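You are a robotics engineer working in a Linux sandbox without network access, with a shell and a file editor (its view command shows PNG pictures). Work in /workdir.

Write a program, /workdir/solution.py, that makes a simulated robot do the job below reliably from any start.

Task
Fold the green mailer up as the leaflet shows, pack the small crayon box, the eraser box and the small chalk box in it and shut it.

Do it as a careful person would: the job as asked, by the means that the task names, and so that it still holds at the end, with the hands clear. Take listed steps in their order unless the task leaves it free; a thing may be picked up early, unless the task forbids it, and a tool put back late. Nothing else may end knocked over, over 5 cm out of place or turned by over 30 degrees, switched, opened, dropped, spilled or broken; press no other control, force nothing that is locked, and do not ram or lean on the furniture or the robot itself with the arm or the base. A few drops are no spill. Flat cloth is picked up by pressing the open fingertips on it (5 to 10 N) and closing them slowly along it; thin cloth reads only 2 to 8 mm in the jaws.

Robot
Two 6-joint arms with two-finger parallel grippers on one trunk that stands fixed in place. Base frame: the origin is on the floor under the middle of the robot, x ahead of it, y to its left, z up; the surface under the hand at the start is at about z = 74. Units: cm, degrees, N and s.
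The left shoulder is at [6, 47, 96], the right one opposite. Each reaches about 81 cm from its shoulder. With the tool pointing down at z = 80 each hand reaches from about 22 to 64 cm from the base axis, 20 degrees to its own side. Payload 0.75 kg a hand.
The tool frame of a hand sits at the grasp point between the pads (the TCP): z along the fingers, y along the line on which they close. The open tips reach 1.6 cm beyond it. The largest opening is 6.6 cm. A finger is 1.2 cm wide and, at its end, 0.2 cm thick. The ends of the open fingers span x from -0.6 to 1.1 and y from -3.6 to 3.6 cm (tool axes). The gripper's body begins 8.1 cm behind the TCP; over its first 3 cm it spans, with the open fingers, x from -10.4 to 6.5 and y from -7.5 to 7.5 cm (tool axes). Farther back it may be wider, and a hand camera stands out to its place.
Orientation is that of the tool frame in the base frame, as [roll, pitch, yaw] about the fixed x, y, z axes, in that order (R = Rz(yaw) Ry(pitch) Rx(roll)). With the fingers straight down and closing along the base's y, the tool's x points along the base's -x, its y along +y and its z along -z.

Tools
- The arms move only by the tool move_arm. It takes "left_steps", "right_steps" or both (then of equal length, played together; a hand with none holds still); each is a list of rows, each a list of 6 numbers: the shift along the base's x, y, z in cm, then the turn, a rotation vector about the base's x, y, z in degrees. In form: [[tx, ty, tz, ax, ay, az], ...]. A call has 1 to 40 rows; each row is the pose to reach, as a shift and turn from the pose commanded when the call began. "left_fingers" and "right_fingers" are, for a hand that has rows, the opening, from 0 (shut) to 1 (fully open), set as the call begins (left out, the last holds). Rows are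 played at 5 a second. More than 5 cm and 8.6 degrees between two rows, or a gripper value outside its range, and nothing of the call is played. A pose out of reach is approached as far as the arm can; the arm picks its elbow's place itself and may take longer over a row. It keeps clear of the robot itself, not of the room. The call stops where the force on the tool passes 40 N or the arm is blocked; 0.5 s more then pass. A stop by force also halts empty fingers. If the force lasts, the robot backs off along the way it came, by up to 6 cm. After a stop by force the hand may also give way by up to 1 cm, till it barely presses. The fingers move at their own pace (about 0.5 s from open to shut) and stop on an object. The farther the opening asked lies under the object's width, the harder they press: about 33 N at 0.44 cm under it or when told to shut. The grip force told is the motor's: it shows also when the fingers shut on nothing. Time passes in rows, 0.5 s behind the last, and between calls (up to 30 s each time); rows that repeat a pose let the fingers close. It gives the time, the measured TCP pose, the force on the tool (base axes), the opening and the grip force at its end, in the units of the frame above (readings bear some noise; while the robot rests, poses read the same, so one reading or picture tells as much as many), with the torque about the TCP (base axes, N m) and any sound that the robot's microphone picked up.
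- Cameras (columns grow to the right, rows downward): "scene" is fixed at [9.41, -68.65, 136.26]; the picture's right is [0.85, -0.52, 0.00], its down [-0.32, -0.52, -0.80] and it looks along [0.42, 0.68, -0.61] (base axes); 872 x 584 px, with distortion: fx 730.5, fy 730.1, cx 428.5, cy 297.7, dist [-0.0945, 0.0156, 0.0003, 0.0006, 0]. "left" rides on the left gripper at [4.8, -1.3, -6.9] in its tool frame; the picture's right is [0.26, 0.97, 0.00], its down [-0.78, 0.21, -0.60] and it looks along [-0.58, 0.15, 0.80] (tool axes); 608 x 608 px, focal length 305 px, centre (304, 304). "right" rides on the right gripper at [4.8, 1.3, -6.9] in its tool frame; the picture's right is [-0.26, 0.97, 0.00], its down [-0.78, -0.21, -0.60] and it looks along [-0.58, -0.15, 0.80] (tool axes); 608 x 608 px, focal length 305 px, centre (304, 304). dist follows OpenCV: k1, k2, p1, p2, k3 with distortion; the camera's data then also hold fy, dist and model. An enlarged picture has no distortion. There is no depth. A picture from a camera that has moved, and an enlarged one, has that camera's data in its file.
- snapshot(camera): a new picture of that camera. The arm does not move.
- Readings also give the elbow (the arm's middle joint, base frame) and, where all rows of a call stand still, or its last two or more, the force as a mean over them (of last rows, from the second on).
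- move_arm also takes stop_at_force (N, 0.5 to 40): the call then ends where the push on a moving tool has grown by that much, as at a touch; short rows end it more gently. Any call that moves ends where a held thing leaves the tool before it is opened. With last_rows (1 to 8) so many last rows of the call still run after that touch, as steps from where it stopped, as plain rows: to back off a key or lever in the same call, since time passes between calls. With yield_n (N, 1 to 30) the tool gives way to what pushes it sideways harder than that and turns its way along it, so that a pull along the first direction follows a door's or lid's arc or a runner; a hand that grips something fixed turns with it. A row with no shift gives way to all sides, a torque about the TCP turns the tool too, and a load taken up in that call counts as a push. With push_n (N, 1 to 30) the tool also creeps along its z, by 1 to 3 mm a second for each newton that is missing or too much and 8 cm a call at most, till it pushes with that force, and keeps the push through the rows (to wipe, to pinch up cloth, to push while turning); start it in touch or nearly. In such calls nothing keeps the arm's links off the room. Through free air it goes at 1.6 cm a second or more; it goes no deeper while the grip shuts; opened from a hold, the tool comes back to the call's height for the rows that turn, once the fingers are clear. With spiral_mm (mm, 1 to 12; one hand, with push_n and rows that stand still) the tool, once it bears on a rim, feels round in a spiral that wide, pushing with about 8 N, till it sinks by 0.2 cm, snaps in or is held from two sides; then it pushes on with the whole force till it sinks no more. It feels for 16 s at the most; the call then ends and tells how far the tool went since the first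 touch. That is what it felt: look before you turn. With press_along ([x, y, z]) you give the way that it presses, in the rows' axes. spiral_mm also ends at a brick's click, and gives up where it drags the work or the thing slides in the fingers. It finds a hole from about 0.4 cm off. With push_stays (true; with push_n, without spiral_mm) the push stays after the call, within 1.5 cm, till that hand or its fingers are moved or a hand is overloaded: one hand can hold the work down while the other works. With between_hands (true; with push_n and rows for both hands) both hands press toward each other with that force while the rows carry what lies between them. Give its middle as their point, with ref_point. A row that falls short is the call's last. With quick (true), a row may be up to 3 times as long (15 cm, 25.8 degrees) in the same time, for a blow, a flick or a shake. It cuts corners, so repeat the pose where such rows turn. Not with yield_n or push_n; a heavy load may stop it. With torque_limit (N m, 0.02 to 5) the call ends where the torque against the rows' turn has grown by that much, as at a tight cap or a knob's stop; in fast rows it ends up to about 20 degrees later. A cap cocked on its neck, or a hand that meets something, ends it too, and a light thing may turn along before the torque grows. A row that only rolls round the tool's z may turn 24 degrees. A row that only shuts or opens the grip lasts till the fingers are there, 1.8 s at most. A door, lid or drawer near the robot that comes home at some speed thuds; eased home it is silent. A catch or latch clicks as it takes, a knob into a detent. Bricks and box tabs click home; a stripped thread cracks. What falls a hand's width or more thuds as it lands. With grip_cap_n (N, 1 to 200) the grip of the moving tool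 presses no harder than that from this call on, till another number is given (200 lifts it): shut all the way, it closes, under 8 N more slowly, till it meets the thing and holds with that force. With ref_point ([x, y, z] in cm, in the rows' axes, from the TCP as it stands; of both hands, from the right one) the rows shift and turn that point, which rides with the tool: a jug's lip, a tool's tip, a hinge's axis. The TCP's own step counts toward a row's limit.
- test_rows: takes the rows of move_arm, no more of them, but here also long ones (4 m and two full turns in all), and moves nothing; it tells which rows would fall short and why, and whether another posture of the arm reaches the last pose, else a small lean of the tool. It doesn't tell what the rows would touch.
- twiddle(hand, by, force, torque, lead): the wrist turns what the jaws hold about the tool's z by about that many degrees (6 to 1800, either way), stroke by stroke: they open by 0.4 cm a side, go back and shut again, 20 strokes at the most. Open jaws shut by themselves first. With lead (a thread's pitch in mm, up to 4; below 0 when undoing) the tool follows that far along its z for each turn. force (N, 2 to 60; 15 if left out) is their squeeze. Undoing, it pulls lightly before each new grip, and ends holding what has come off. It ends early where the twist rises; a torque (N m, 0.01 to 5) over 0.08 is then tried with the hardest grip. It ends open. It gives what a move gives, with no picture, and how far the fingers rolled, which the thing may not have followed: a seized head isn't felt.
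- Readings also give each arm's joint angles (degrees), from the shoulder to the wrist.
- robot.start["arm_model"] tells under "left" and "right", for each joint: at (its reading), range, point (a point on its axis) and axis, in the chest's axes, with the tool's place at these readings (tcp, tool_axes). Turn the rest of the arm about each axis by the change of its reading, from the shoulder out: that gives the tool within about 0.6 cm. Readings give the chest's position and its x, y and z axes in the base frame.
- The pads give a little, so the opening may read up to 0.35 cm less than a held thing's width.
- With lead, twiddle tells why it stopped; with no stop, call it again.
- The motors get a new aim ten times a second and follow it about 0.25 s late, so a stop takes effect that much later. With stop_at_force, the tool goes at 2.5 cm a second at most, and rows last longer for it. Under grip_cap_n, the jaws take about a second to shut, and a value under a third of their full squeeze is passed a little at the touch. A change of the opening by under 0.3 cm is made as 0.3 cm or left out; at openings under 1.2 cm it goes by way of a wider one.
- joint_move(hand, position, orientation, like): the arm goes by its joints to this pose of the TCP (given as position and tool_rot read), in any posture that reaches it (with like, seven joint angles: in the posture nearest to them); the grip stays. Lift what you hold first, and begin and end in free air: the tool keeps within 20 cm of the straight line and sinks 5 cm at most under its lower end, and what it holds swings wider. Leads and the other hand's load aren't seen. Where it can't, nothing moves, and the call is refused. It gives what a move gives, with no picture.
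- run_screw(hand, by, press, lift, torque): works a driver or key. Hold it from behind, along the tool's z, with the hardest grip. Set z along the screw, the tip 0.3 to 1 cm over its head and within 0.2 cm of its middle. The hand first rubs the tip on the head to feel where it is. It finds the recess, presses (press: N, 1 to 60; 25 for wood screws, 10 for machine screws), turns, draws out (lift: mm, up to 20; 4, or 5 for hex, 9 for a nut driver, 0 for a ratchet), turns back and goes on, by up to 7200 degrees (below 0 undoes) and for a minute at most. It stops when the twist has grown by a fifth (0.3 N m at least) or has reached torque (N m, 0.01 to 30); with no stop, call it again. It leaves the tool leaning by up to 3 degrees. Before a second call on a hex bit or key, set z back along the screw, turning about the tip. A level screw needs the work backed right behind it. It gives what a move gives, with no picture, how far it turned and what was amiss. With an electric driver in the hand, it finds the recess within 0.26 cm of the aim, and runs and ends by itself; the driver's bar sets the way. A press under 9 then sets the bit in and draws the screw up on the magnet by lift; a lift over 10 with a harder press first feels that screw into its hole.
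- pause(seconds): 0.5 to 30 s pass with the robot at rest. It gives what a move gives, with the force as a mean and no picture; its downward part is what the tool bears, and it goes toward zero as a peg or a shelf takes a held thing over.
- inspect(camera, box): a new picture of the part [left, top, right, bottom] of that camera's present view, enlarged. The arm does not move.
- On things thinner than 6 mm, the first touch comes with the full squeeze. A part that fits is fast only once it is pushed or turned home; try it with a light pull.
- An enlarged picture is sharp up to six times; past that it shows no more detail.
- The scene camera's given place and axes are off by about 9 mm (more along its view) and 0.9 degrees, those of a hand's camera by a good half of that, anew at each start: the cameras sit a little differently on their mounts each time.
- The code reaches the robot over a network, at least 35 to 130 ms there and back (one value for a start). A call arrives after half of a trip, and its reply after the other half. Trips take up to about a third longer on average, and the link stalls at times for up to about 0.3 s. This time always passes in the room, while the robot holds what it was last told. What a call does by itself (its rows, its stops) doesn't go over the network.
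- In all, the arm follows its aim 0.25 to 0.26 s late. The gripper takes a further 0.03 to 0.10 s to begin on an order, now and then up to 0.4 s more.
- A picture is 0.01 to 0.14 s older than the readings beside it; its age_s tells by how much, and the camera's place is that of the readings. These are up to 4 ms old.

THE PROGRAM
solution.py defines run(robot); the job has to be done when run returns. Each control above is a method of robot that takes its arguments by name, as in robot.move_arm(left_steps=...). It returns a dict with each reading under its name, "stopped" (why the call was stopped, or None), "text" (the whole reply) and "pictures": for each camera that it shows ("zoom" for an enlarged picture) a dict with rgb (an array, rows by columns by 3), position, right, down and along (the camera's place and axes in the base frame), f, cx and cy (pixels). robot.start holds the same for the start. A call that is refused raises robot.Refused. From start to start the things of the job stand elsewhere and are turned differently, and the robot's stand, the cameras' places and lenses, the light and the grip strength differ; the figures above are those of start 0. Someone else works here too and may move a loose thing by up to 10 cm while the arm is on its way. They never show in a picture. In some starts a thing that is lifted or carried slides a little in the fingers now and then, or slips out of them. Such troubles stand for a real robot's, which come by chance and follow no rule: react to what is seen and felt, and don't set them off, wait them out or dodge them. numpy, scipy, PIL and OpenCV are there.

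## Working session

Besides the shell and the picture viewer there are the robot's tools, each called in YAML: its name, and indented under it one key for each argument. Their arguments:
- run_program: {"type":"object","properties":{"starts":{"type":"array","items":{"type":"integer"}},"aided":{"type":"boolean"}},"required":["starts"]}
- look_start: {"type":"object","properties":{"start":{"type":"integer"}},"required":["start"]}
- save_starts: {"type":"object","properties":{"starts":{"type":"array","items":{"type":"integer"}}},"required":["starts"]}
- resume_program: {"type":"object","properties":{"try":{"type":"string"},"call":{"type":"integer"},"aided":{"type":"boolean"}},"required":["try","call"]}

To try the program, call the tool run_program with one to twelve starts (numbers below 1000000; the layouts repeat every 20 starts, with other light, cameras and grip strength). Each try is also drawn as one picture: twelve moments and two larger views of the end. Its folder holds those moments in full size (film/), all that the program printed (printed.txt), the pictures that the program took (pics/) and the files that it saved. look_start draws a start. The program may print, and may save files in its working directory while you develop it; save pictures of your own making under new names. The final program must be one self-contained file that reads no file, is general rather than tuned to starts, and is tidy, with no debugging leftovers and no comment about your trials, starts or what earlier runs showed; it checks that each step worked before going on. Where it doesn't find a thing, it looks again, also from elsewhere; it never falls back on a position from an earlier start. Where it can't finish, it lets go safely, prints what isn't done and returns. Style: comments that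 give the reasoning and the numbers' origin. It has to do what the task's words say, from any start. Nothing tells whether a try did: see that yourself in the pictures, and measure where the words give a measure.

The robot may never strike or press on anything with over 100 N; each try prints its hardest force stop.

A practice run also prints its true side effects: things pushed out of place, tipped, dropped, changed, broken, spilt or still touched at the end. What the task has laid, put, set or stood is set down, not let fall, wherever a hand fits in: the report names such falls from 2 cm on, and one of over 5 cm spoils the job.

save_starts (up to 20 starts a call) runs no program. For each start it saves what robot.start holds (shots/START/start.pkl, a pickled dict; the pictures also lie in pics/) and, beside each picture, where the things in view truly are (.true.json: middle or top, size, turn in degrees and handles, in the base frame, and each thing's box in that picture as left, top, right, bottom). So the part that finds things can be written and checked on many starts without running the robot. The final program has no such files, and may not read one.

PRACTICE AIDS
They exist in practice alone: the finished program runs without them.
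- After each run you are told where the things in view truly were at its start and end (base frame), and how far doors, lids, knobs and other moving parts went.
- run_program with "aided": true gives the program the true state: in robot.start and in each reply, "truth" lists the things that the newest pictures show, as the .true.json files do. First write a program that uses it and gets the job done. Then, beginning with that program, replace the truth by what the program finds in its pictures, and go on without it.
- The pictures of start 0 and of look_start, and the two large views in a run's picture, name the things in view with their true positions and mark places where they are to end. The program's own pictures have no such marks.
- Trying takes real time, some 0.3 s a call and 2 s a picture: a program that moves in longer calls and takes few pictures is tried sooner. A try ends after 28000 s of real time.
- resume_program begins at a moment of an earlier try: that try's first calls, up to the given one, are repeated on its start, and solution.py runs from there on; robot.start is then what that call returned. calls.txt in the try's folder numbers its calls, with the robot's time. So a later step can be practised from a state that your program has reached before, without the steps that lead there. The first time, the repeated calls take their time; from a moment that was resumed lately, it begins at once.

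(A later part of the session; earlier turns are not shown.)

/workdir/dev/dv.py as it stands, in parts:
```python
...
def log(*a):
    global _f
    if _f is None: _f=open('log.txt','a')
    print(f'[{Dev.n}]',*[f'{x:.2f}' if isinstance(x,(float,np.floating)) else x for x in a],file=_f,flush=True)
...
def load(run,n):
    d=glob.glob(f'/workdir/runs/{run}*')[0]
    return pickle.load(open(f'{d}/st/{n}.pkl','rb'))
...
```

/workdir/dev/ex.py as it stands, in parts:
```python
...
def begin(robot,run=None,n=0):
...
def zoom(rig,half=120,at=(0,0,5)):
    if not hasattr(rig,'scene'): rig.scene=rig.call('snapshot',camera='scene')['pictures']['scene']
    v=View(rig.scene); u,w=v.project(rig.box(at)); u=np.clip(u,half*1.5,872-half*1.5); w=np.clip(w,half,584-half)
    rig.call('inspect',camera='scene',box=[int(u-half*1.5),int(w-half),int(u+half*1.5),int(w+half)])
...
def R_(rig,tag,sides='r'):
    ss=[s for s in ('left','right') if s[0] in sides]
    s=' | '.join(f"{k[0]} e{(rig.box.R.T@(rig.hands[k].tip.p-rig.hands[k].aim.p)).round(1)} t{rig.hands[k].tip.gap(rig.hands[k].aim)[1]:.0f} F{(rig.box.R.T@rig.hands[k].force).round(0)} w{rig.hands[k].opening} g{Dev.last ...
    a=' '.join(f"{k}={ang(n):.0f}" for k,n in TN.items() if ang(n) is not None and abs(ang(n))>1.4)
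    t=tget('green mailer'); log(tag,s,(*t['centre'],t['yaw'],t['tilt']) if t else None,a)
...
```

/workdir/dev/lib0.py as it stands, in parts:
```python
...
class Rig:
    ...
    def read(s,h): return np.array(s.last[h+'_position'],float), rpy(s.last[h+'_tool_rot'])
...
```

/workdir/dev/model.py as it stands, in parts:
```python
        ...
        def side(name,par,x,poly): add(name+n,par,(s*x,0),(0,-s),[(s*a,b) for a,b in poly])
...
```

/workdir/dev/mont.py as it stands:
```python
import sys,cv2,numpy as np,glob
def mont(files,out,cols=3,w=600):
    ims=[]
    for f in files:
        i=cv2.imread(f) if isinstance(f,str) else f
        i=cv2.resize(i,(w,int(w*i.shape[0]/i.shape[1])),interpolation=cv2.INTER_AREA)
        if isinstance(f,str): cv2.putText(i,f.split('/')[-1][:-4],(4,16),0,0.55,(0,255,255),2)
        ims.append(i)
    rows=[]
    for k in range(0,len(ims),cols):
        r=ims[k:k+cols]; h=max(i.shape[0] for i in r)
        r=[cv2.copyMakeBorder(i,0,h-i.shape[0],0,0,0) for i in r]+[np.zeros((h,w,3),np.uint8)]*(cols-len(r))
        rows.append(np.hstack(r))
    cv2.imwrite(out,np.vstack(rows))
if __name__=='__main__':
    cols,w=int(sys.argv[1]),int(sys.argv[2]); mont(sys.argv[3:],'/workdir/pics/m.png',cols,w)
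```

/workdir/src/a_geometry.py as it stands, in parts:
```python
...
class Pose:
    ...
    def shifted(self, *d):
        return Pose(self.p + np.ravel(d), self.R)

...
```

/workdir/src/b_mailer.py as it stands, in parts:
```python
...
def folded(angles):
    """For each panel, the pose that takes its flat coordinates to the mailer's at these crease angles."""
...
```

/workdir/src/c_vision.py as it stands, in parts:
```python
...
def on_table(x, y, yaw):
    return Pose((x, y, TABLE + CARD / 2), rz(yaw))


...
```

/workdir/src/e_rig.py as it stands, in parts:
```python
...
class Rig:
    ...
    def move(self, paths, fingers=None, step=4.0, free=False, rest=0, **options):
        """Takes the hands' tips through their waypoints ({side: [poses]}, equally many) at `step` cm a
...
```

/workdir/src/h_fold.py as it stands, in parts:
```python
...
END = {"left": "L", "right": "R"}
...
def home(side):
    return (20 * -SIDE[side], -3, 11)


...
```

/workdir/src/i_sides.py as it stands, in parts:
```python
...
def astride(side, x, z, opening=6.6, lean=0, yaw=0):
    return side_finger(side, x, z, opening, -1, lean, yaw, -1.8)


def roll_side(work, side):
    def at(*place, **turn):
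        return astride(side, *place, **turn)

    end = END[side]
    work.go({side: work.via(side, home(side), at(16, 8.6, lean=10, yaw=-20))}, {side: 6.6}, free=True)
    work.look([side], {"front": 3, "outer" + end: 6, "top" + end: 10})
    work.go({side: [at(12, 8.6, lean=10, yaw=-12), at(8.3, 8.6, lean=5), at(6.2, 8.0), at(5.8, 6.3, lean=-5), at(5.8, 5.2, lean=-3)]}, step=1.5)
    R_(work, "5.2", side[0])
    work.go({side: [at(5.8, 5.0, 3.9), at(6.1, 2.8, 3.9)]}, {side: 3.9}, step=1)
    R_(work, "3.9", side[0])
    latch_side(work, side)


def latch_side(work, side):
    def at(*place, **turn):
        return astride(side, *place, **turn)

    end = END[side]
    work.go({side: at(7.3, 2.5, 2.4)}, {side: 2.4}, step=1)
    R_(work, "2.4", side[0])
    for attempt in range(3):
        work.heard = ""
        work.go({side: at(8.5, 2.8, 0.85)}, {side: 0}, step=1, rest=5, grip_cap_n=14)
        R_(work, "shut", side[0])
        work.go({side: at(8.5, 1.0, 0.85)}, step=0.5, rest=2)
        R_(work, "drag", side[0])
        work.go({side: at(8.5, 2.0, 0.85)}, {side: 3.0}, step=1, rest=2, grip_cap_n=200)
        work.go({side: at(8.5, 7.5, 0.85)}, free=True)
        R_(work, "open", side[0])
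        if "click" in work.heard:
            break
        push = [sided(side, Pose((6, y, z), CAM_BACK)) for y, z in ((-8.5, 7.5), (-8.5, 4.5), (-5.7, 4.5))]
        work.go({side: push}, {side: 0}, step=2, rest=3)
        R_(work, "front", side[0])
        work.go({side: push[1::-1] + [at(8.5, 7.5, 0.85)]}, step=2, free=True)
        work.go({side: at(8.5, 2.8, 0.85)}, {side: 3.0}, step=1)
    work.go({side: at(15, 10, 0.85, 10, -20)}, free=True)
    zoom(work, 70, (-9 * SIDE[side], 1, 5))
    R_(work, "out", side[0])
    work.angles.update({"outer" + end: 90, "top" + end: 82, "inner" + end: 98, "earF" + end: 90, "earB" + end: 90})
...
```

```bash
cd /workdir; dev/lg 250; d=$(ls -d runs/[0-9]*|tail -1); python3 dev/mont.py 3 480 $d/pics/*zoom.png
```

```text
045_start2
[200] 2.4 r e[-0.3 0.2 0.2] t1 F[-1. 1. 5.] w2.41 g2 (36.2, -14.2, 74.1, -87.0, 0) front=82 lid=3 earFL=78 earBL=74 earFR=89 earBR=89 outerR=89 topR=82 innerR=73
[201] shut r e[-0. 0. -0.1] t0 F[-3. 2. -3.] w0.99 g7 (36.0, -14.3, 74.2, -87.0, 0) front=82 lid=3 earFL=78 earBL=74 earFR=90 earBR=90 outerR=90 topR=70 innerR=108
[202] drag r e[-0. 0.4 0.6] t1 F[3. -3. 16.] w0.86 g13 (36.1, -14.3, 74.1, -87.0, 0) front=82 lid=3 earFL=78 earBL=74 earFR=90 earBR=90 outerR=90 topR=74 innerR=106
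[204] open r e[0. 0. 0.] t0 F[0. 0. -3.] w2.97 g0 (36.1, -14.3, 74.2, -87.0, 0) back=89 lid=2 earFL=78 earBL=74 earFR=89 earBR=90 outerR=90 topR=73 innerR=106
[205] front r e[-0. -0.2 0.1] t0 F[4. -5. 3.] w0.0 g26 (36.1, -14.3, 74.1, -87.0, 0) front=91 back=89 lid=2 earFL=78 earBL=74 earFR=90 earBR=90 outerR=90 topR=73 innerR=106
[208] shut r e[0.1 -0.2 -0.1] t0 F[-0. -0. 1.] w0.86 g13 (36.1, -14.4, 74.2, -87.0, 0) front=91 lid=2 earFL=78 earBL=74 earFR=90 earBR=90 outerR=90 topR=73 innerR=107
[209] drag r e[0. 0.1 0.7] t0 F[3. -4. 16.] w0.88 g14 (36.1, -14.4, 74.1, -87.0, 0) front=91 lid=2 earFL=78 earBL=74 earFR=90 earBR=90 outerR=90 topR=77 innerR=103
[211] open r e[0. 0. 0.] t0 F[1. 0. -2.] w2.97 g0 (36.1, -14.4, 74.2, -87.0, 0) back=89 lid=2 earFL=78 earBL=74 earFR=90 earBR=90 outerR=90 topR=76 innerR=103
[212] front r e[-0.2 -0.2 0.2] t0 F[3. -3. 2.] w0.0 g26 (36.1, -14.4, 74.2, -87.0, 0) front=91 back=89 lid=2 earFL=78 earBL=74 earFR=90 earBR=90 outerR=90 topR=76 innerR=103
[215] shut r e[0.1 0. -0.] t0 F[-1. -0. 1.] w0.86 g14 (36.1, -14.4, 74.2, -87.0, 0) front=91 lid=2 earFL=78 earBL=74 earFR=90 earBR=90 outerR=90 topR=77 innerR=104
[216] NOTE heard: click
[216] drag r e[0.1 0.3 0.6] t1 F[4. -3. 18.] w0.88 g14 (36.1, -14.4, 74.1, -87.0, 0) front=91 lid=2 earFL=78 earBL=74 earFR=90 earBR=90 outerR=90 topR=80 innerR=100
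[218] open r e[0. 0. 0.] t0 F[0. -1. -2.] w2.97 g0 (36.1, -14.4, 74.2, -87.0, 0) back=90 lid=2 earFL=78 earBL=74 earFR=90 earBR=89 outerR=90 topR=79 innerR=100
[220] out r e[0. 0. 0.] t0 F[-2. 3. -1.] w2.97 g0 (36.1, -14.4, 74.2, -87.0, 0) back=90 lid=2 earFL=78 earBL=74 earFR=90 outerR=90 topR=79 innerR=100
[224] look 206 315 moved [-0.05 -0.13] 0.11 to [36.43 -14.5] -87.33 {'front': (94, np.float64(0.6)), 'back': (90, np.float64(0.2))}
[226] shut r e[-0. 0.1 -0.1] t0 F[-0. 4. -0.] w0.22 g33 (36.4, -14.2, 74.8, -88.0, 6) front=91 back=90 earBL=73 earBR=90 outerR=90 topR=79 innerR=100
[227] upright r e[0. 0.4 0.3] t0 F[1. 4. 0.] w0.22 g34 (36.3, -14.2, 74.2, -88.0, 0) front=91 back=90 lid=2 earBL=73 earBR=90 outerR=90 topR=79 innerR=100
[229] look 225 399 moved [-0.15 0.2] -0.30 to [36.62 -14.34] -87.63 {'front': (88, np.float64(0.6)), 'back': (90, np.float64(0.6)), 'lid': (-1, np.float64(2.5))}
[230] tilt l e[0.1 -0. 0.1] t0 F[1. 1. 3.] w4.99 g0 | r e[-0.1 0.2 -0.1] t0 F[0. 1. 2.] w0.22 g33 (36.2, -14.3, 75.6, -88.0, 9) back=90 earBR=90 outerR=90 topR=79 innerR=100
[232] level l e[-0. 0.1 -0.1] t0 F[-1. -1. -2.] w5.0 g0 | r e[0.1 0.3 0.3] t1 F[1. -1. 0.] w0.22 g32 (36.2, -14.2, 74.3, -88.0, 1) lid=3 earFL=78 earBL=74 outerL=14 topL=10 innerL=9 earBR=89 outerR=90 topR=79 innerR=100
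[234] over l e[0.1 0.2 0.6] t0 F[-5. -2. 3.] w4.99 g0 | r e[-0. 0.3 0.3] t0 F[1. -0. 0.] w0.22 g33 (36.0, -14.2, 74.2, -87.0, 0) lid=4 earFL=90 outerL=90 topL=77 innerL=11 earBR=89 outerR=90 topR=79 innerR=100
[235] raised l e[0. 0. 0.] t0 F[3. 3. -2.] w4.99 g0 (36.1, -14.2, 74.2, -87.0, 0) back=88 lid=3 outerL=49 topL=42 innerL=2 earBR=89 outerR=90 topR=79 innerR=100
[236] carried r e[0.2 0.3 0.3] t0 F[3. -4. 5.] w0.22 g33 (36.5, -10.0, 74.2, -90.0, 0) lid=3 earFL=84 outerL=48 topL=42 innerL=2 earBR=89 outerR=90 topR=79 innerR=100
[238] look 129 237 moved [-0.6 -0.19] -0.22 to [36.81 -9.4] -90.22 {'front': (86, np.float64(1.0)), 'outerL': (52, np.float64(0.3)), 'topL': (39, np.float64(1.5))}
[239] 5.2 l e[0.2 0.2 0.4] t1 F[8. 4. 1.] w6.59 g0 (36.6, -9.9, 74.1, -90.0, 0) earFL=89 earBL=89 outerL=84 topL=91 innerL=8 earBR=89 outerR=90 topR=79 innerR=100
[240] 3.9 l e[0.1 0.1 0.3] t0 F[2. 1. 3.] w3.91 g1 (36.6, -9.8, 74.1, -90.0, 0) lid=3 earFL=89 earBL=89 outerL=88 topL=97 innerL=42 earBR=89 outerR=90 topR=79 innerR=100
[241] 2.4 l e[0.3 0.1 0.3] t1 F[7. 4. -1.] w2.39 g0 (36.6, -9.7, 74.1, -90.0, 0) lid=3 earFL=89 earBL=89 outerL=89 topL=98 innerL=59 earBR=89 outerR=90 topR=79 innerR=100
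[242] shut l e[0.4 -0.1 0.] t1 F[9. 4. -0.] w1.85 g12 (36.4, -9.3, 74.2, -90.0, 0) lid=3 earFL=89 earBL=89 outerL=89 topL=97 innerL=63 earBR=89 outerR=90 topR=79 innerR=100
[243] drag l e[0.5 -0. 1.8] t1 F[-8. -6. 20.] w1.84 g13 (36.4, -9.4, 74.1, -90.0, 0) lid=3 earFL=89 earBL=89 outerL=89 topL=97 innerL=63 earBR=89 outerR=90 topR=79 innerR=100
[245] open l e[0. 0. 0.] t0 F[1. 1. -1.] w3.04 g0 (36.4, -9.3, 74.2, -90.0, 1) earFL=86 earBL=87 outerL=60 topL=64 innerL=36 earBR=89 outerR=90 topR=79 innerR=100
[246] front l e[0.1 -0.3 -0.] t0 F[-5. -3. 1.] w0.0 g23 (36.5, -9.3, 74.2, -91.0, 0) front=90 lid=3 earFL=86 outerL=48 topL=57 innerL=34 earBR=89 outerR=90 topR=79 innerR=100
[249] shut l e[-0.2 -0.2 -0.3] t1 F[-2. -2. 1.] w0.22 g14 (36.5, -9.3, 74.2, -91.0, 0) lid=3 earFL=88 earBL=74 outerL=14 topL=56 innerL=34 earBR=89 outerR=90 topR=79 innerR=100 wingR=-2
[250] drag l e[0.1 0. 1.3] t0 F[-7. -5. 17.] w0.23 g15 (36.5, -9.4, 74.1, -91.0, 0) lid=3 earFL=92 earBL=74 outerL=14 topL=56 innerL=34 earBR=89 outerR=90 topR=79 innerR=100
[252] open l e[0. 0. 0.] t0 F[1. -1. -3.] w3.04 g0 (36.5, -9.4, 74.2, -90.0, 0) lid=3 earFL=82 earBL=74 outerL=14 innerL=34 earBR=89 outerR=90 topR=79 innerR=100
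[253] front l e[-0.1 -0.1 -0.1] t0 F[-7. -4. 1.] w0.0 g24 (36.5, -9.4, 74.2, -90.0, 0) front=91 lid=3 earFL=82 earBL=74 outerL=14 innerL=34 earBR=89 outerR=90 topR=79 innerR=100
[256] shut l e[-0.2 -0.1 -0.4] t1 F[-1. -1. 1.] w0.22 g14 (36.5, -9.3, 74.2, -91.0, 0) lid=3 earFL=88 earBL=75 outerL=16 topL=56 innerL=34 earBR=89 outerR=90 topR=79 innerR=100 wingR=-2
[257] drag l e[0.1 0. 1.3] t1 F[-6. -5. 16.] w0.23 g15 (36.6, -9.4, 74.1, -91.0, 0) lid=3 earFL=92 earBL=75 outerL=16 topL=56 innerL=34 earBR=89 outerR=90 topR=79 innerR=100 wingR=-2
[259] open l e[0. 0. 0.] t0 F[-0. 1. -2.] w3.04 g0 (36.5, -9.5, 74.2, -90.0, 0) lid=3 earFL=82 earBL=75 outerL=16 innerL=34 earBR=89 outerR=90 topR=79 innerR=100 wingR=-2
[260] front l e[-0.1 -0.1 0.1] t0 F[-7. -4. 1.] w0.0 g23 (36.6, -9.5, 74.2, -90.0, 0) front=91 lid=3 earFL=82 earBL=75 outerL=16 innerL=34 earBR=89 outerR=90 topR=79 innerR=100 wingR=-2
[264] out l e[0. 0. 0.] t0 F[4. 3. -1.] w3.01 g0 (36.5, -9.4, 74.2, -90.0, 0) back=89 lid=3 earFL=76 topL=44 innerL=26 earBR=89 outerR=90 topR=79 innerR=100 wingR=-2
```

```bash
cd /workdir; python3 - <<'E'
s=open('src/i_sides.py').read()
i=s.index('def roll_side')
s=s[:i]+'''def roll_side(work, side):
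    def at(*place, **turn):
        return astride(side, *place, **turn)

    def on_inner(outer, lean, yaw):
        x, _, z = folded({"outerR": outer, "topR": work.angles["top" + end], "innerR": work.angles["inner" + end]})["innerR"]((19.0, 0, -0.3))
        return at(x, z, lean=lean, yaw=yaw)

    end = END[side]
    rest = work.angles["outer" + end]
    path = [on_inner(rest - 25, 10, -20), on_inner(rest, 10, -12), on_inner(rest / 2 + 48, 5, 0), on_inner(96, 0, 0)]
    work.go({side: work.via(side, home(side), path[0].shifted(-2 * SIDE[side], 0, 2))}, {side: 6.6}, free=True)
    work.go({side: path + [at(5.8, 5.2, lean=-4)]}, step=1.5)
    R_(work, "5.2", side[0])
    work.go({side: [at(5.8, 5.0, 3.9), at(6.1, 2.2, 3.9)]}, {side: 3.9}, step=1)
    R_(work, "3.9", side[0])
    work.go({side: at(7.3, 2.5, 2.4)}, {side: 2.4}, step=1)
    R_(work, "2.4", side[0])
    work.heard = ""
    for attempt in range(3):
        work.go({side: at(8.5, 3.6, 0.85)}, {side: 0}, step=0.4, rest=3, grip_cap_n=25)
        R_(work, "shut", side[0])
        work.go({side: at(8.5, 0.8, 0.85)}, step=0.5, rest=2)
        R_(work, "drag", side[0])
        work.go({side: at(8.3, 2.4, 0.85)}, {side: 1.8}, step=1, rest=2, grip_cap_n=200)
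        R_(work, "open", side[0])
        if "click" in work.heard:
            break
    work.go({side: [at(8.5, 7.5, 0.85), at(15, 10, 0.85, 10, -20)]}, {side: 3.0}, free=True)
    zoom(work, 70, (-9 * SIDE[side], 1, 5))
    R_(work, "out", side[0])
    work.angles.update({"outer" + end: 90, "top" + end: 82, "inner" + end: 98, "earF" + end: 90, "earB" + end: 90})


def carry(work, holder, goal):
    """The hand that holds the box slides it to the pose `goal`."""
    grip, box = work.at(holder), work.hands[holder].tip.inv() @ work.box
    work.box = goal
    work.go({holder: grip}, step=2)
    box = work.hands[holder].tip @ box
    work.box = on_table(*box.p[:2], box.yaw)
'''
open('src/i_sides.py','w').write(s)
E
cat > solution.py <<'E'
import sys; sys.path.insert(0,'/workdir/dev')
from ex import *
def run(robot):
    rig=begin(robot,'045',235)
    rig.angles.update(outerL=50,topL=42,innerL=5)
    carry(rig,'right',on_table(37,-10,-90))
    R_(rig,'carried'); log(rig.box.p,rig.box.yaw)
    roll_side(rig,'left')
E
```

```text
(no output)
```

resume_program:
  try: "045_start2"
  call: 235
  aided: true

```text
start 2: the program ran to its end; ended at 686 s after 16 calls; force stops 0; side effects: kit mailer lid is still touched; kit mailer right dust is still touched; picture: runs/046_start2/film.png
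truly, at the start (base frame, cm): green mailer middle [34.3, -12.4, 74.1], turned -92.0 degrees; small crayon box middle [48.3, 23.2, 75.2], turned -99.0 degrees; green mailer inside top [34.7, -12.4, 74.3], turned -92.0 degrees; eraser box middle [39.9, 25.0, 75.2], turned -99.0 degrees; small chalk box middle [32.1, 26.8, 75.2], turned -99.0 degrees; green mailer left front ear middle [26.8, -0.9, 74.1], turned to -0.0 degrees (shut 90.0, open 0.0); green mailer front wall middle [26.3, -12.2, 74.1], turned to 0.0 degrees (shut 90.0, open 0.0); green mailer left outer wall middle [34.7, -0.1, 74.1], turned to -0.0 degrees (shut 90.0, open 0.0); green mailer left wall top middle [34.8, 3.1, 74.1], turned to -0.0 degrees (shut 90.0, open 0.0); green mailer left inner wall middle [34.9, 6.2, 74.1], turned to -0.0 degrees (shut 90.0, open 0.0); green mailer left back ear middle [42.6, -1.4, 74.1], turned to 0.0 degrees (shut 90.0, open 0.0); green mailer back wall middle [42.4, -12.6, 74.1], turned to -0.0 degrees (shut 90.0, open 0.0); green mailer right front ear middle [26.1, -23.4, 74.1], turned to -0.0 degrees (shut 90.0, open 0.0); green mailer right outer wall middle [34.0, -24.6, 74.1], turned to -0.0 degrees (shut 90.0, open 0.0); supply tray middle [39.9, 25.0, 74.5], turned -102.0 degrees; green mailer right wall top middle [33.9, -27.9, 74.1], turned to -0.0 degrees (shut 90.0, open 0.0)
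truly, at the end (base frame, cm): green mailer middle [36.4, -14.3, 74.2], turned -87.0 degrees; small crayon box middle [48.3, 23.2, 75.2], turned -99.0 degrees; green mailer inside top [36.8, -14.3, 74.4], turned -87.0 degrees; eraser box middle [39.9, 25.0, 75.2], turned -99.0 degrees; green mailer right lid wing middle [41.8, -24.3, 85.2], turned to 0.7 degrees (shut 90.0, open 0.0); green mailer right wall top middle [36.8, -23.3, 80.2], turned to 79.3 degrees (shut 90.0, open 0.0); green mailer right inner wall middle [36.8, -22.9, 77.4], turned to 99.9 degrees (shut 90.0, open 0.0); green mailer right outer wall middle [36.8, -23.6, 77.3], turned to 89.6 degrees (shut 90.0, open 0.0); green mailer left inner wall middle [35.7, -0.4, 79.7], turned to 1.5 degrees (shut 90.0, open 0.0); green mailer lid middle [41.3, -14.0, 85.1], turned to 2.5 degrees (shut 90.0, open 0.0); green mailer left wall top middle [35.6, 0.3, 76.6], turned to 80.5 degrees (shut 90.0, open 0.0); green mailer back wall middle [41.5, -14.0, 77.2], turned to 89.8 degrees (shut 90.0, open 0.0); green mailer left lid wing middle [40.8, -3.7, 85.0], turned to 0.1 degrees (shut 90.0, open 0.0); green mailer tuck flap middle [41.0, -13.9, 92.6], turned to -0.0 degrees (shut 90.0, open 0.0); green mailer left outer wall middle [35.8, -2.3, 75.2], turned to 21.7 degrees (shut 90.0, open 0.0); green mailer left front ear middle [32.9, -5.0, 76.9], turned to 78.7 degrees (shut 90.0, open 0.0)
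truly, parts that move: green mailer left front ear turns from 90 (shut) to 0 (open) degrees: -0 at the start, -0 to 90 on the way, 78.7 at the end; green mailer front wall turns from 90 (shut) to 0 (open) degrees: 0 at the start, 0 to 91.3 on the way, 88.3 at the end; green mailer left outer wall turns from 90 (shut) to 0 (open) degrees: -0 at the start, -0 to 90.4 on the way, 21.7 at the end; green mailer left wall top turns from 90 (shut) to 0 (open) degrees: -0 at the start, -0 to 141.9 on the way, 80.5 at the end; green mailer left inner wall turns from 90 (shut) to 0 (open) degrees: -0 at the start, -0 to 10.6 on the way, 1.5 at the end; green mailer left back ear turns from 90 (shut) to 0 (open) degrees: 0 at the start, 0 to 90 on the way, 88.3 at the end; green mailer back wall turns from 90 (shut) to 0 (open) degrees: -0 at the start, -0 to 90.1 on the way, 89.8 at the end; green mailer right front ear turns from 90 (shut) to 0 (open) degrees: -0 at the start, -0 to 89.6 on the way, 89.4 at the end
```

```bash
cd /workdir; dev/lg 250; d=$(ls -d runs/[0-9]*|tail -1); python3 dev/mont.py 2 640 $d/pics/*zoom.png
```

```text
046_start2
[236] carried r e[-0.1 0.3 0.3] t0 F[0. 0. 0.] w0.22 g33 (36.1, -14.2, 74.2, -87.0, 0) back=88 lid=3 outerL=49 topL=42 innerL=2 earFR=89 outerR=90 topR=79 innerR=100
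[236] [36.98 -9.99 74.14] -90.00
[238] 5.2 l e[0.2 0.2 0.4] t1 F[-7. -3. 2.] w6.59 g0 (36.2, -14.2, 74.2, -87.0, 1) lid=3 earFL=86 earBL=86 outerL=58 topL=101 innerL=8 outerR=90 topR=79 innerR=100
[239] 3.9 l e[0.6 0.5 3.1] t2 F[-10. -6. 29.] w3.69 g0 (36.4, -14.6, 74.2, -87.0, 0) lid=3 earFL=88 earBL=87 outerL=54 topL=109 outerR=90 topR=79 innerR=100
[240] 2.4 l e[1.1 0.5 2.5] t3 F[3. 2. 10.] w2.38 g0 (36.4, -14.6, 74.2, -87.0, 0) lid=3 earFL=84 earBL=85 outerL=47 topL=111 innerL=3 outerR=90 topR=79 innerR=100
[241] shut l e[-0.1 0.2 0.2] t0 F[6. 4. -0.] w0.0 g26 (36.4, -14.5, 74.2, -87.0, 0) lid=3 earFL=79 earBL=79 outerL=22 topL=102 innerL=5 outerR=90 topR=79 innerR=100
[242] drag l e[-0.1 0.3 0.3] t0 F[-1. -1. 6.] w0.0 g26 (36.4, -14.5, 74.2, -87.0, 0) lid=3 earFL=83 earBL=83 topL=138 innerL=5 outerR=90 topR=79 innerR=100
[243] open l e[-0.2 0.6 0.3] t0 F[-1. -0. -1.] w1.78 g0 (36.4, -14.5, 74.2, -87.0, 0) lid=3 earFL=86 earBL=85 outerL=12 topL=132 innerL=5 outerR=90 topR=79 innerR=100
[244] shut l e[-0.2 0.3 -0.2] t1 F[4. 3. -2.] w0.0 g22 (36.4, -14.4, 74.2, -87.0, 0) lid=3 earFL=78 earBL=74 outerL=13 topL=108 innerL=3 outerR=90 topR=79 innerR=100
[245] drag l e[-0.2 0.4 0.4] t0 F[-3. -1. 6.] w0.0 g23 (36.4, -14.4, 74.2, -87.0, 0) lid=3 earFL=83 earBL=83 topL=140 innerL=5 outerR=90 topR=79 innerR=100
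[246] open l e[-0.1 0.5 0.1] t1 F[-1. 1. -1.] w1.78 g0 (36.4, -14.5, 74.2, -87.0, 1) lid=2 earFL=88 earBL=88 outerL=9 topL=136 innerL=4 outerR=90 topR=79 innerR=100
[247] shut l e[-0.2 0.2 -0.] t0 F[5. 4. -2.] w0.0 g23 (36.4, -14.4, 74.2, -87.0, 1) lid=2 earFL=78 earBL=74 outerL=12 topL=108 innerL=2 outerR=90 topR=79 innerR=100
[248] drag l e[0.1 0.3 0.4] t0 F[-1. -1. 5.] w0.0 g24 (36.4, -14.4, 74.2, -87.0, 1) lid=2 earFL=85 earBL=85 topL=142 innerL=5 outerR=90 topR=79 innerR=100
[249] open l e[-0. 0.4 0.1] t0 F[-1. 0. -1.] w1.78 g0 (36.4, -14.4, 74.2, -87.0, 1) lid=2 earFL=88 earBL=88 outerL=9 topL=137 innerL=5 outerR=90 topR=79 innerR=100
[251] out l e[0. 0. 0.] t0 F[5. 3. -1.] w2.99 g0 (36.4, -14.3, 74.2, -87.0, 1) back=90 lid=2 topL=80 innerL=2 earFR=89 outerR=90 topR=79 innerR=100
```

```bash
cd /workdir; python3 - <<'E'
s=open('src/i_sides.py').read()
s=s.replace('''    work.box = goal
    work.go({holder: grip}, step=2)
''','''    work.move({holder: goal @ grip}, step=2)
''')
open('src/i_sides.py','w').write(s)
E
cat > solution.py <<'E'
import sys; sys.path.insert(0,'/workdir/dev')
from ex import *
def run(robot):
    rig=begin(robot,'045',235)
    rig.box=load('045',234).box
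    rig.angles.update(outerL=50,topL=42,innerL=5)
    carry(rig,'right',on_table(37,-10,-90))
    R_(rig,'carried'); log(rig.box.p,rig.box.yaw)
    roll_side(rig,'left')
E
```

```text
(no output)
```

resume_program:
  try: "045_start2"
  call: 235
  aided: true

```text
start 2: the program ran to its end; ended at 686 s after 16 calls; force stops 0; side effects: kit mailer lid is still touched; kit mailer right dust is still touched; picture: runs/047_start2/film.png
truly, at the start (base frame, cm): green mailer middle [34.3, -12.4, 74.1], turned -92.0 degrees; small crayon box middle [48.3, 23.2, 75.2], turned -99.0 degrees; green mailer inside top [34.7, -12.4, 74.3], turned -92.0 degrees; eraser box middle [39.9, 25.0, 75.2], turned -99.0 degrees; small chalk box middle [32.1, 26.8, 75.2], turned -99.0 degrees; green mailer left front ear middle [26.8, -0.9, 74.1], turned to -0.0 degrees (shut 90.0, open 0.0); green mailer front wall middle [26.3, -12.2, 74.1], turned to 0.0 degrees (shut 90.0, open 0.0); green mailer left outer wall middle [34.7, -0.1, 74.1], turned to -0.0 degrees (shut 90.0, open 0.0); green mailer left wall top middle [34.8, 3.1, 74.1], turned to -0.0 degrees (shut 90.0, open 0.0); green mailer left inner wall middle [34.9, 6.2, 74.1], turned to -0.0 degrees (shut 90.0, open 0.0); green mailer left back ear middle [42.6, -1.4, 74.1], turned to 0.0 degrees (shut 90.0, open 0.0); green mailer back wall middle [42.4, -12.6, 74.1], turned to -0.0 degrees (shut 90.0, open 0.0); green mailer right front ear middle [26.1, -23.4, 74.1], turned to -0.0 degrees (shut 90.0, open 0.0); green mailer right outer wall middle [34.0, -24.6, 74.1], turned to -0.0 degrees (shut 90.0, open 0.0); supply tray middle [39.9, 25.0, 74.5], turned -102.0 degrees;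 green mailer right wall top middle [33.9, -27.9, 74.1], turned to -0.0 degrees (shut 90.0, open 0.0)
truly, at the end (base frame, cm): green mailer middle [35.9, -8.0, 75.1], turned -89.0 degrees; small crayon box middle [48.3, 23.2, 75.2], turned -99.0 degrees; green mailer inside top [36.3, -8.1, 75.2], turned -89.0 degrees; eraser box middle [39.9, 25.0, 75.2], turned -99.0 degrees; green mailer right lid wing middle [41.2, -19.3, 84.8], turned to -2.3 degrees (shut 90.0, open 0.0); green mailer left inner wall middle [35.8, 2.2, 83.0], turned to 32.4 degrees (shut 90.0, open 0.0); green mailer left wall top middle [35.8, 4.6, 81.0], turned to 57.6 degrees (shut 90.0, open 0.0); green mailer right wall top middle [36.0, -17.6, 80.1], turned to 79.4 degrees (shut 90.0, open 0.0); green mailer right back ear middle [38.9, -17.3, 77.0], turned to 89.4 degrees (shut 90.0, open 0.0); green mailer left lid wing middle [40.9, 1.2, 86.8], turned to 0.1 degrees (shut 90.0, open 0.0); green mailer left outer wall middle [35.8, 3.0, 78.3], turned to 47.7 degrees (shut 90.0, open 0.0); green mailer right inner wall middle [36.0, -16.9, 77.3], turned to 99.8 degrees (shut 90.0, open 0.0); green mailer right outer wall middle [36.0, -17.6, 77.1], turned to 89.6 degrees (shut 90.0, open 0.0); green mailer left front ear middle [32.8, 0.8, 78.8], turned to 84.6 degrees (shut 90.0, open 0.0); green mailer lid middle [41.0, -9.0, 85.8], turned to 2.7 degrees (shut 90.0, open 0.0); green mailer left back ear middle [38.8, 0.8, 78.7], turned to 85.2 degrees (shut 90.0, open 0.0)
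truly, parts that move: green mailer left front ear turns from 90 (shut) to 0 (open) degrees: -0 at the start, -0 to 90.2 on the way, 84.6 at the end; green mailer front wall turns from 90 (shut) to 0 (open) degrees: 0 at the start, 0 to 88.5 on the way, 88.5 at the end; green mailer left outer wall turns from 90 (shut) to 0 (open) degrees: -0 at the start, -0 to 90.5 on the way, 47.7 at the end; green mailer left wall top turns from 90 (shut) to 0 (open) degrees: -0 at the start, -0 to 99.4 on the way, 57.6 at the end; green mailer left inner wall turns from 90 (shut) to 0 (open) degrees: -0 at the start, -0 to 58.5 on the way, 32.4 at the end; green mailer left back ear turns from 90 (shut) to 0 (open) degrees: 0 at the start, 0 to 85.2 on the way, 85.2 at the end; green mailer back wall turns from 90 (shut) to 0 (open) degrees: -0 at the start, -0 to 89.3 on the way, 89.3 at the end; green mailer right front ear turns from 90 (shut) to 0 (open) degrees: -0 at the start, -0 to 89.4 on the way, 89.4 at the end
```

```bash
cd /workdir; dev/lg 250; d=$(ls -d runs/[0-9]*|tail -1); python3 dev/mont.py 2 640 $d/pics/*zoom.png
```

```text
047_start2
[236] carried r e[0.1 0.4 0.3] t0 F[3. -4. 6.] w0.22 g33 (36.5, -10.0, 74.2, -90.0, 0) lid=3 earFL=84 outerL=48 topL=42 innerL=2 earBR=89 outerR=90 topR=79 innerR=100
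[236] [37.06 -10.12 74.14] -90.27
[238] 5.2 l e[0.2 0.3 0.3] t0 F[-5. -2. 2.] w6.59 g0 (36.6, -9.8, 74.1, -90.0, 0) lid=3 earFL=89 outerL=85 topL=90 innerL=9 earBR=89 outerR=90 topR=79 innerR=100
[239] 3.9 l e[1. 0.2 3.5] t3 F[-3. -4. 32.] w4.0 g4 (36.5, -9.7, 74.1, -90.0, 0) lid=3 earFL=90 outerL=90 topL=99 innerL=2 earBR=89 outerR=90 topR=79 innerR=100
[240] 2.4 l e[1.1 0.5 3.2] t3 F[2. 0. 16.] w2.43 g1 (36.8, -10.1, 74.1, -90.0, 0) lid=3 earFL=90 outerL=90 topL=99 innerL=2 earBR=89 outerR=90 topR=79 innerR=100
[241] shut l e[0.8 0.5 1.9] t2 F[6. 3. 7.] w0.0 g25 (36.8, -10.0, 74.1, -90.0, 0) lid=3 earFL=90 outerL=90 topL=99 innerL=6 earBR=89 outerR=90 topR=79 innerR=100
[242] drag l e[1.1 0.2 1.5] t2 F[4. -0. 11.] w0.0 g26 (36.4, -9.2, 74.1, -91.0, 0) front=88 lid=3 earFL=89 outerL=90 topL=99 innerL=56 earBR=89 outerR=90 topR=79 innerR=100 wingR=-2
[243] open l e[1. -0.4 0.5] t1 F[5. 1. -2.] w1.73 g0 (36.0, -8.2, 74.4, -91.0, 2) front=88 back=89 lid=3 earFL=89 outerL=89 topL=98 innerL=57 earBR=89 outerR=90 topR=79 innerR=100 wingR=-4
[244] shut l e[0.5 -0.4 0.] t1 F[7. 2. -2.] w0.0 g26 (36.0, -8.5, 74.4, -90.0, 2) front=88 lid=3 earFL=89 outerL=89 topL=98 innerL=52 earBR=89 outerR=90 topR=79 innerR=100 wingR=-3
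[245] drag l e[0.8 -0.1 1.1] t1 F[1. -2. 8.] w0.0 g26 (36.1, -8.7, 74.1, -91.0, 0) front=88 back=89 lid=3 earFL=89 outerL=89 topL=99 innerL=58 earBR=89 outerR=90 topR=79 innerR=100 wingR=-3
[246] open l e[0.9 -0.6 0.4] t1 F[4. 1. -2.] w1.75 g0 (35.8, -8.3, 74.4, -91.0, 1) front=88 back=89 lid=3 earFL=89 outerL=89 topL=98 innerL=58 earBR=89 outerR=90 topR=79 innerR=100 wingR=-4
[247] shut l e[0.5 -0.4 0.3] t1 F[9. 4. -1.] w0.0 g26 (36.0, -8.6, 74.3, -90.0, 1) front=88 lid=3 earFL=89 outerL=88 topL=94 innerL=52 earBR=89 outerR=90 topR=79 innerR=100 wingR=-3
[248] drag l e[0.8 -0.1 1.] t2 F[2. -1. 7.] w0.0 g26 (36.0, -8.8, 74.1, -91.0, 0) front=88 back=89 lid=3 earFL=89 outerL=89 topL=98 innerL=58 earBR=89 outerR=90 topR=79 innerR=100 wingR=-3
[249] open l e[1. -0.4 0.4] t1 F[6. 2. -3.] w1.75 g0 (35.8, -8.2, 74.4, -91.0, 2) front=88 back=89 lid=3 earFL=89 outerL=89 topL=98 innerL=58 earBR=89 outerR=90 topR=79 innerR=100 wingR=-4
[251] out l e[0. 0. 0.] t0 F[4. 4. -1.] w3.04 g0 (35.9, -8.0, 75.1, -89.0, 6) lid=3 earFL=85 outerL=48 topL=58 innerL=32 earBR=89 outerR=90 topR=79 innerR=100 wingR=-2
```

```bash
cd /workdir; python3 - <<'E'
s=open('src/i_sides.py').read()
s=s.replace("path + [at(5.8, 5.2, lean=-4)]","path + [at(5.9, 4.9, lean=6)]").replace("[at(5.8, 5.0, 3.9), at(6.1, 2.2, 3.9)]","[at(5.9, 4.6, 3.9, 3), at(6.1, 2.2, 3.9)]").replace("on_inner(96, 0, 0)","on_inner(96, 5, 0)")
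open('src/i_sides.py','w').write(s)
E
```

```text
(no output)
```

resume_program:
  try: "045_start2"
  call: 235
  aided: true

```text
start 2: the program ran to its end; ended at 686 s after 16 calls; force stops 0; side effects: kit mailer lid is still touched; kit mailer right dust is still touched; picture: runs/048_start2/film.png
truly, at the start (base frame, cm): green mailer middle [34.3, -12.4, 74.1], turned -92.0 degrees; small crayon box middle [48.3, 23.2, 75.2], turned -99.0 degrees; green mailer inside top [34.7, -12.4, 74.3], turned -92.0 degrees; eraser box middle [39.9, 25.0, 75.2], turned -99.0 degrees; small chalk box middle [32.1, 26.8, 75.2], turned -99.0 degrees; green mailer left front ear middle [26.8, -0.9, 74.1], turned to -0.0 degrees (shut 90.0, open 0.0); green mailer front wall middle [26.3, -12.2, 74.1], turned to 0.0 degrees (shut 90.0, open 0.0); green mailer left outer wall middle [34.7, -0.1, 74.1], turned to -0.0 degrees (shut 90.0, open 0.0); green mailer left wall top middle [34.8, 3.1, 74.1], turned to -0.0 degrees (shut 90.0, open 0.0); green mailer left inner wall middle [34.9, 6.2, 74.1], turned to -0.0 degrees (shut 90.0, open 0.0); green mailer left back ear middle [42.6, -1.4, 74.1], turned to 0.0 degrees (shut 90.0, open 0.0); green mailer back wall middle [42.4, -12.6, 74.1], turned to -0.0 degrees (shut 90.0, open 0.0); green mailer right front ear middle [26.1, -23.4, 74.1], turned to -0.0 degrees (shut 90.0, open 0.0); green mailer right outer wall middle [34.0, -24.6, 74.1], turned to -0.0 degrees (shut 90.0, open 0.0); supply tray middle [39.9, 25.0, 74.5], turned -102.0 degrees; green mailer right wall top middle [33.9, -27.9, 74.1], turned to -0.0 degrees (shut 90.0, open 0.0)
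truly, at the end (base frame, cm): green mailer middle [36.9, -9.9, 74.1], turned -90.0 degrees; small crayon box middle [48.3, 23.2, 75.2], turned -99.0 degrees; green mailer inside top [37.3, -9.9, 74.3], turned -90.0 degrees; eraser box middle [39.9, 25.0, 75.2], turned -99.0 degrees; green mailer right lid wing middle [41.8, -20.2, 85.0], turned to 0.8 degrees (shut 90.0, open 0.0); green mailer right wall top middle [36.9, -18.9, 80.0], turned to 79.4 degrees (shut 90.0, open 0.0); green mailer right back ear middle [39.8, -18.9, 76.9], turned to 89.5 degrees (shut 90.0, open 0.0); green mailer right inner wall middle [36.9, -18.5, 77.3], turned to 99.8 degrees (shut 90.0, open 0.0); green mailer right outer wall middle [36.9, -19.2, 77.1], turned to 89.6 degrees (shut 90.0, open 0.0); green mailer lid middle [41.9, -9.9, 84.9], turned to 2.0 degrees (shut 90.0, open 0.0); green mailer left wall top middle [36.9, -0.9, 80.0], turned to 77.9 degrees (shut 90.0, open 0.0); green mailer left lid wing middle [41.9, 0.4, 85.0], turned to 0.1 degrees (shut 90.0, open 0.0); green mailer right front ear middle [33.9, -18.9, 77.0], turned to 89.4 degrees (shut 90.0, open 0.0); green mailer back wall middle [42.0, -9.9, 77.1], turned to 90.1 degrees (shut 90.0, open 0.0); green mailer left front ear middle [33.9, -0.9, 77.0], turned to 89.4 degrees (shut 90.0, open 0.0); green mailer left outer wall middle [36.9, -0.5, 77.1], turned to 89.6 degrees (shut 90.0, open 0.0)
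truly, parts that move: green mailer left front ear turns from 90 (shut) to 0 (open) degrees: -0 at the start, -0 to 90 on the way, 89.4 at the end; green mailer front wall turns from 90 (shut) to 0 (open) degrees: 0 at the start, 0 to 88.5 on the way, 88.5 at the end; green mailer left outer wall turns from 90 (shut) to 0 (open) degrees: -0 at the start, -0 to 90.4 on the way, 89.6 at the end; green mailer left wall top turns from 90 (shut) to 0 (open) degrees: -0 at the start, -0 to 99.5 on the way, 77.9 at the end; green mailer left inner wall turns from 90 (shut) to 0 (open) degrees: -0 at the start, -0 to 110.4 on the way, 101.3 at the end; green mailer left back ear turns from 90 (shut) to 0 (open) degrees: 0 at the start, 0 to 0 on the way, 0 at the end; green mailer back wall turns from 90 (shut) to 0 (open) degrees: -0 at the start, -0 to 90.1 on the way, 90.1 at the end; green mailer right front ear turns from 90 (shut) to 0 (open) degrees: -0 at the start, -0 to 89.4 on the way, 89.4 at the end
```

```bash
cd /workdir; dev/lg 250; d=$(ls -d runs/[0-9]*|tail -1); python3 dev/mont.py 2 640 $d/pics/*zoom.png
```

```text
048_start2
[236] carried r e[0.2 0.4 0.3] t0 F[3. -4. 6.] w0.22 g33 (36.5, -10.0, 74.2, -90.0, 0) lid=3 earFL=84 outerL=48 topL=42 innerL=2 earBR=89 outerR=90 topR=79 innerR=100
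[236] [37.03 -10.18 74.14] -90.26
[238] 5.2 l e[0.2 0.2 0.2] t0 F[1. 1. 3.] w6.59 g0 (36.6, -9.9, 74.1, -90.0, 0) lid=3 earFL=89 outerL=85 topL=95 innerL=9 earBR=89 outerR=90 topR=79 innerR=100
[239] 3.9 l e[0.1 0.4 0.6] t1 F[-7. -3. 4.] w3.91 g1 (36.5, -9.6, 74.1, -90.0, 0) front=88 lid=3 earFL=90 outerL=90 topL=100 innerL=34 earBR=89 outerR=90 topR=79 innerR=100
[240] 2.4 l e[-0.2 0.4 0.2] t0 F[-1. 0. -2.] w2.14 g2 (36.6, -9.8, 74.2, -90.0, 0) front=88 lid=3 earFL=89 outerL=89 topL=98 innerL=59 earBR=89 outerR=90 topR=79 innerR=100
[241] shut l e[-0.2 0.3 -0.2] t0 F[7. 5. -3.] w1.53 g23 (36.6, -9.5, 74.5, -90.0, 2) lid=3 earFL=89 outerL=89 topL=83 innerL=84 earBR=89 outerR=90 topR=79 innerR=100
[242] drag l e[0. 0.5 2.] t1 F[-6. -4. 22.] w1.48 g22 (36.7, -9.8, 74.1, -90.0, 0) lid=2 earFL=90 outerL=90 topL=77 innerL=91 earBR=89 outerR=90 topR=79 innerR=100
[243] open l e[-0.4 0.3 -0.4] t1 F[0. 1. -5.] w1.91 g5 (36.5, -9.5, 74.5, -90.0, 2) front=88 lid=4 earFL=89 outerL=89 topL=82 innerL=85 earBR=89 outerR=90 topR=79 innerR=100
[244] shut l e[-0.6 0.2 -0.9] t1 F[6. 4. -6.] w0.85 g25 (36.4, -9.4, 74.8, -90.0, 4) front=88 lid=4 earFL=90 outerL=90 topL=70 innerL=110 earBR=90 outerR=90 topR=79 innerR=100
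[245] drag l e[-0.3 0.4 0.7] t0 F[-6. -3. 11.] w0.83 g24 (36.7, -9.8, 74.1, -90.0, 0) front=88 lid=2 earFL=90 outerL=90 topL=71 innerL=109 earBR=90 outerR=90 topR=79 innerR=100
[246] open l e[-0.1 0.4 0.] t0 F[1. 2. -3.] w1.85 g1 (36.7, -9.8, 74.2, -90.0, 0) front=88 lid=2 earFL=90 outerL=90 topL=76 innerL=103 earBR=90 outerR=90 topR=79 innerR=100
[247] shut l e[-0.5 0.2 -0.5] t1 F[7. 5. -5.] w0.85 g24 (36.6, -9.6, 74.5, -89.0, 2) lid=2 earFL=90 outerL=90 topL=76 innerL=104 earBR=90 outerR=90 topR=79 innerR=100
[248] drag l e[-0.1 0.5 1.6] t0 F[-13. -8. 20.] w0.85 g24 (36.9, -10.0, 74.1, -90.0, 0) lid=2 earFL=90 outerL=90 topL=78 innerL=103 earBR=90 outerR=90 topR=79 innerR=100
[249] open l e[-0. 0.3 0.1] t0 F[0. 1. -2.] w1.85 g0 (36.9, -9.9, 74.1, -90.0, 0) front=88 lid=2 earFL=90 outerL=90 topL=78 innerL=101 earBR=90 outerR=90 topR=79 innerR=100
[251] out l e[0. 0. 0.] t0 F[5. 2. -2.] w2.95 g0 (36.9, -9.9, 74.1, -90.0, 0) back=90 lid=2 earFL=89 topL=78 earFR=89 earBR=90 outerR=90 topR=79 innerR=100
```

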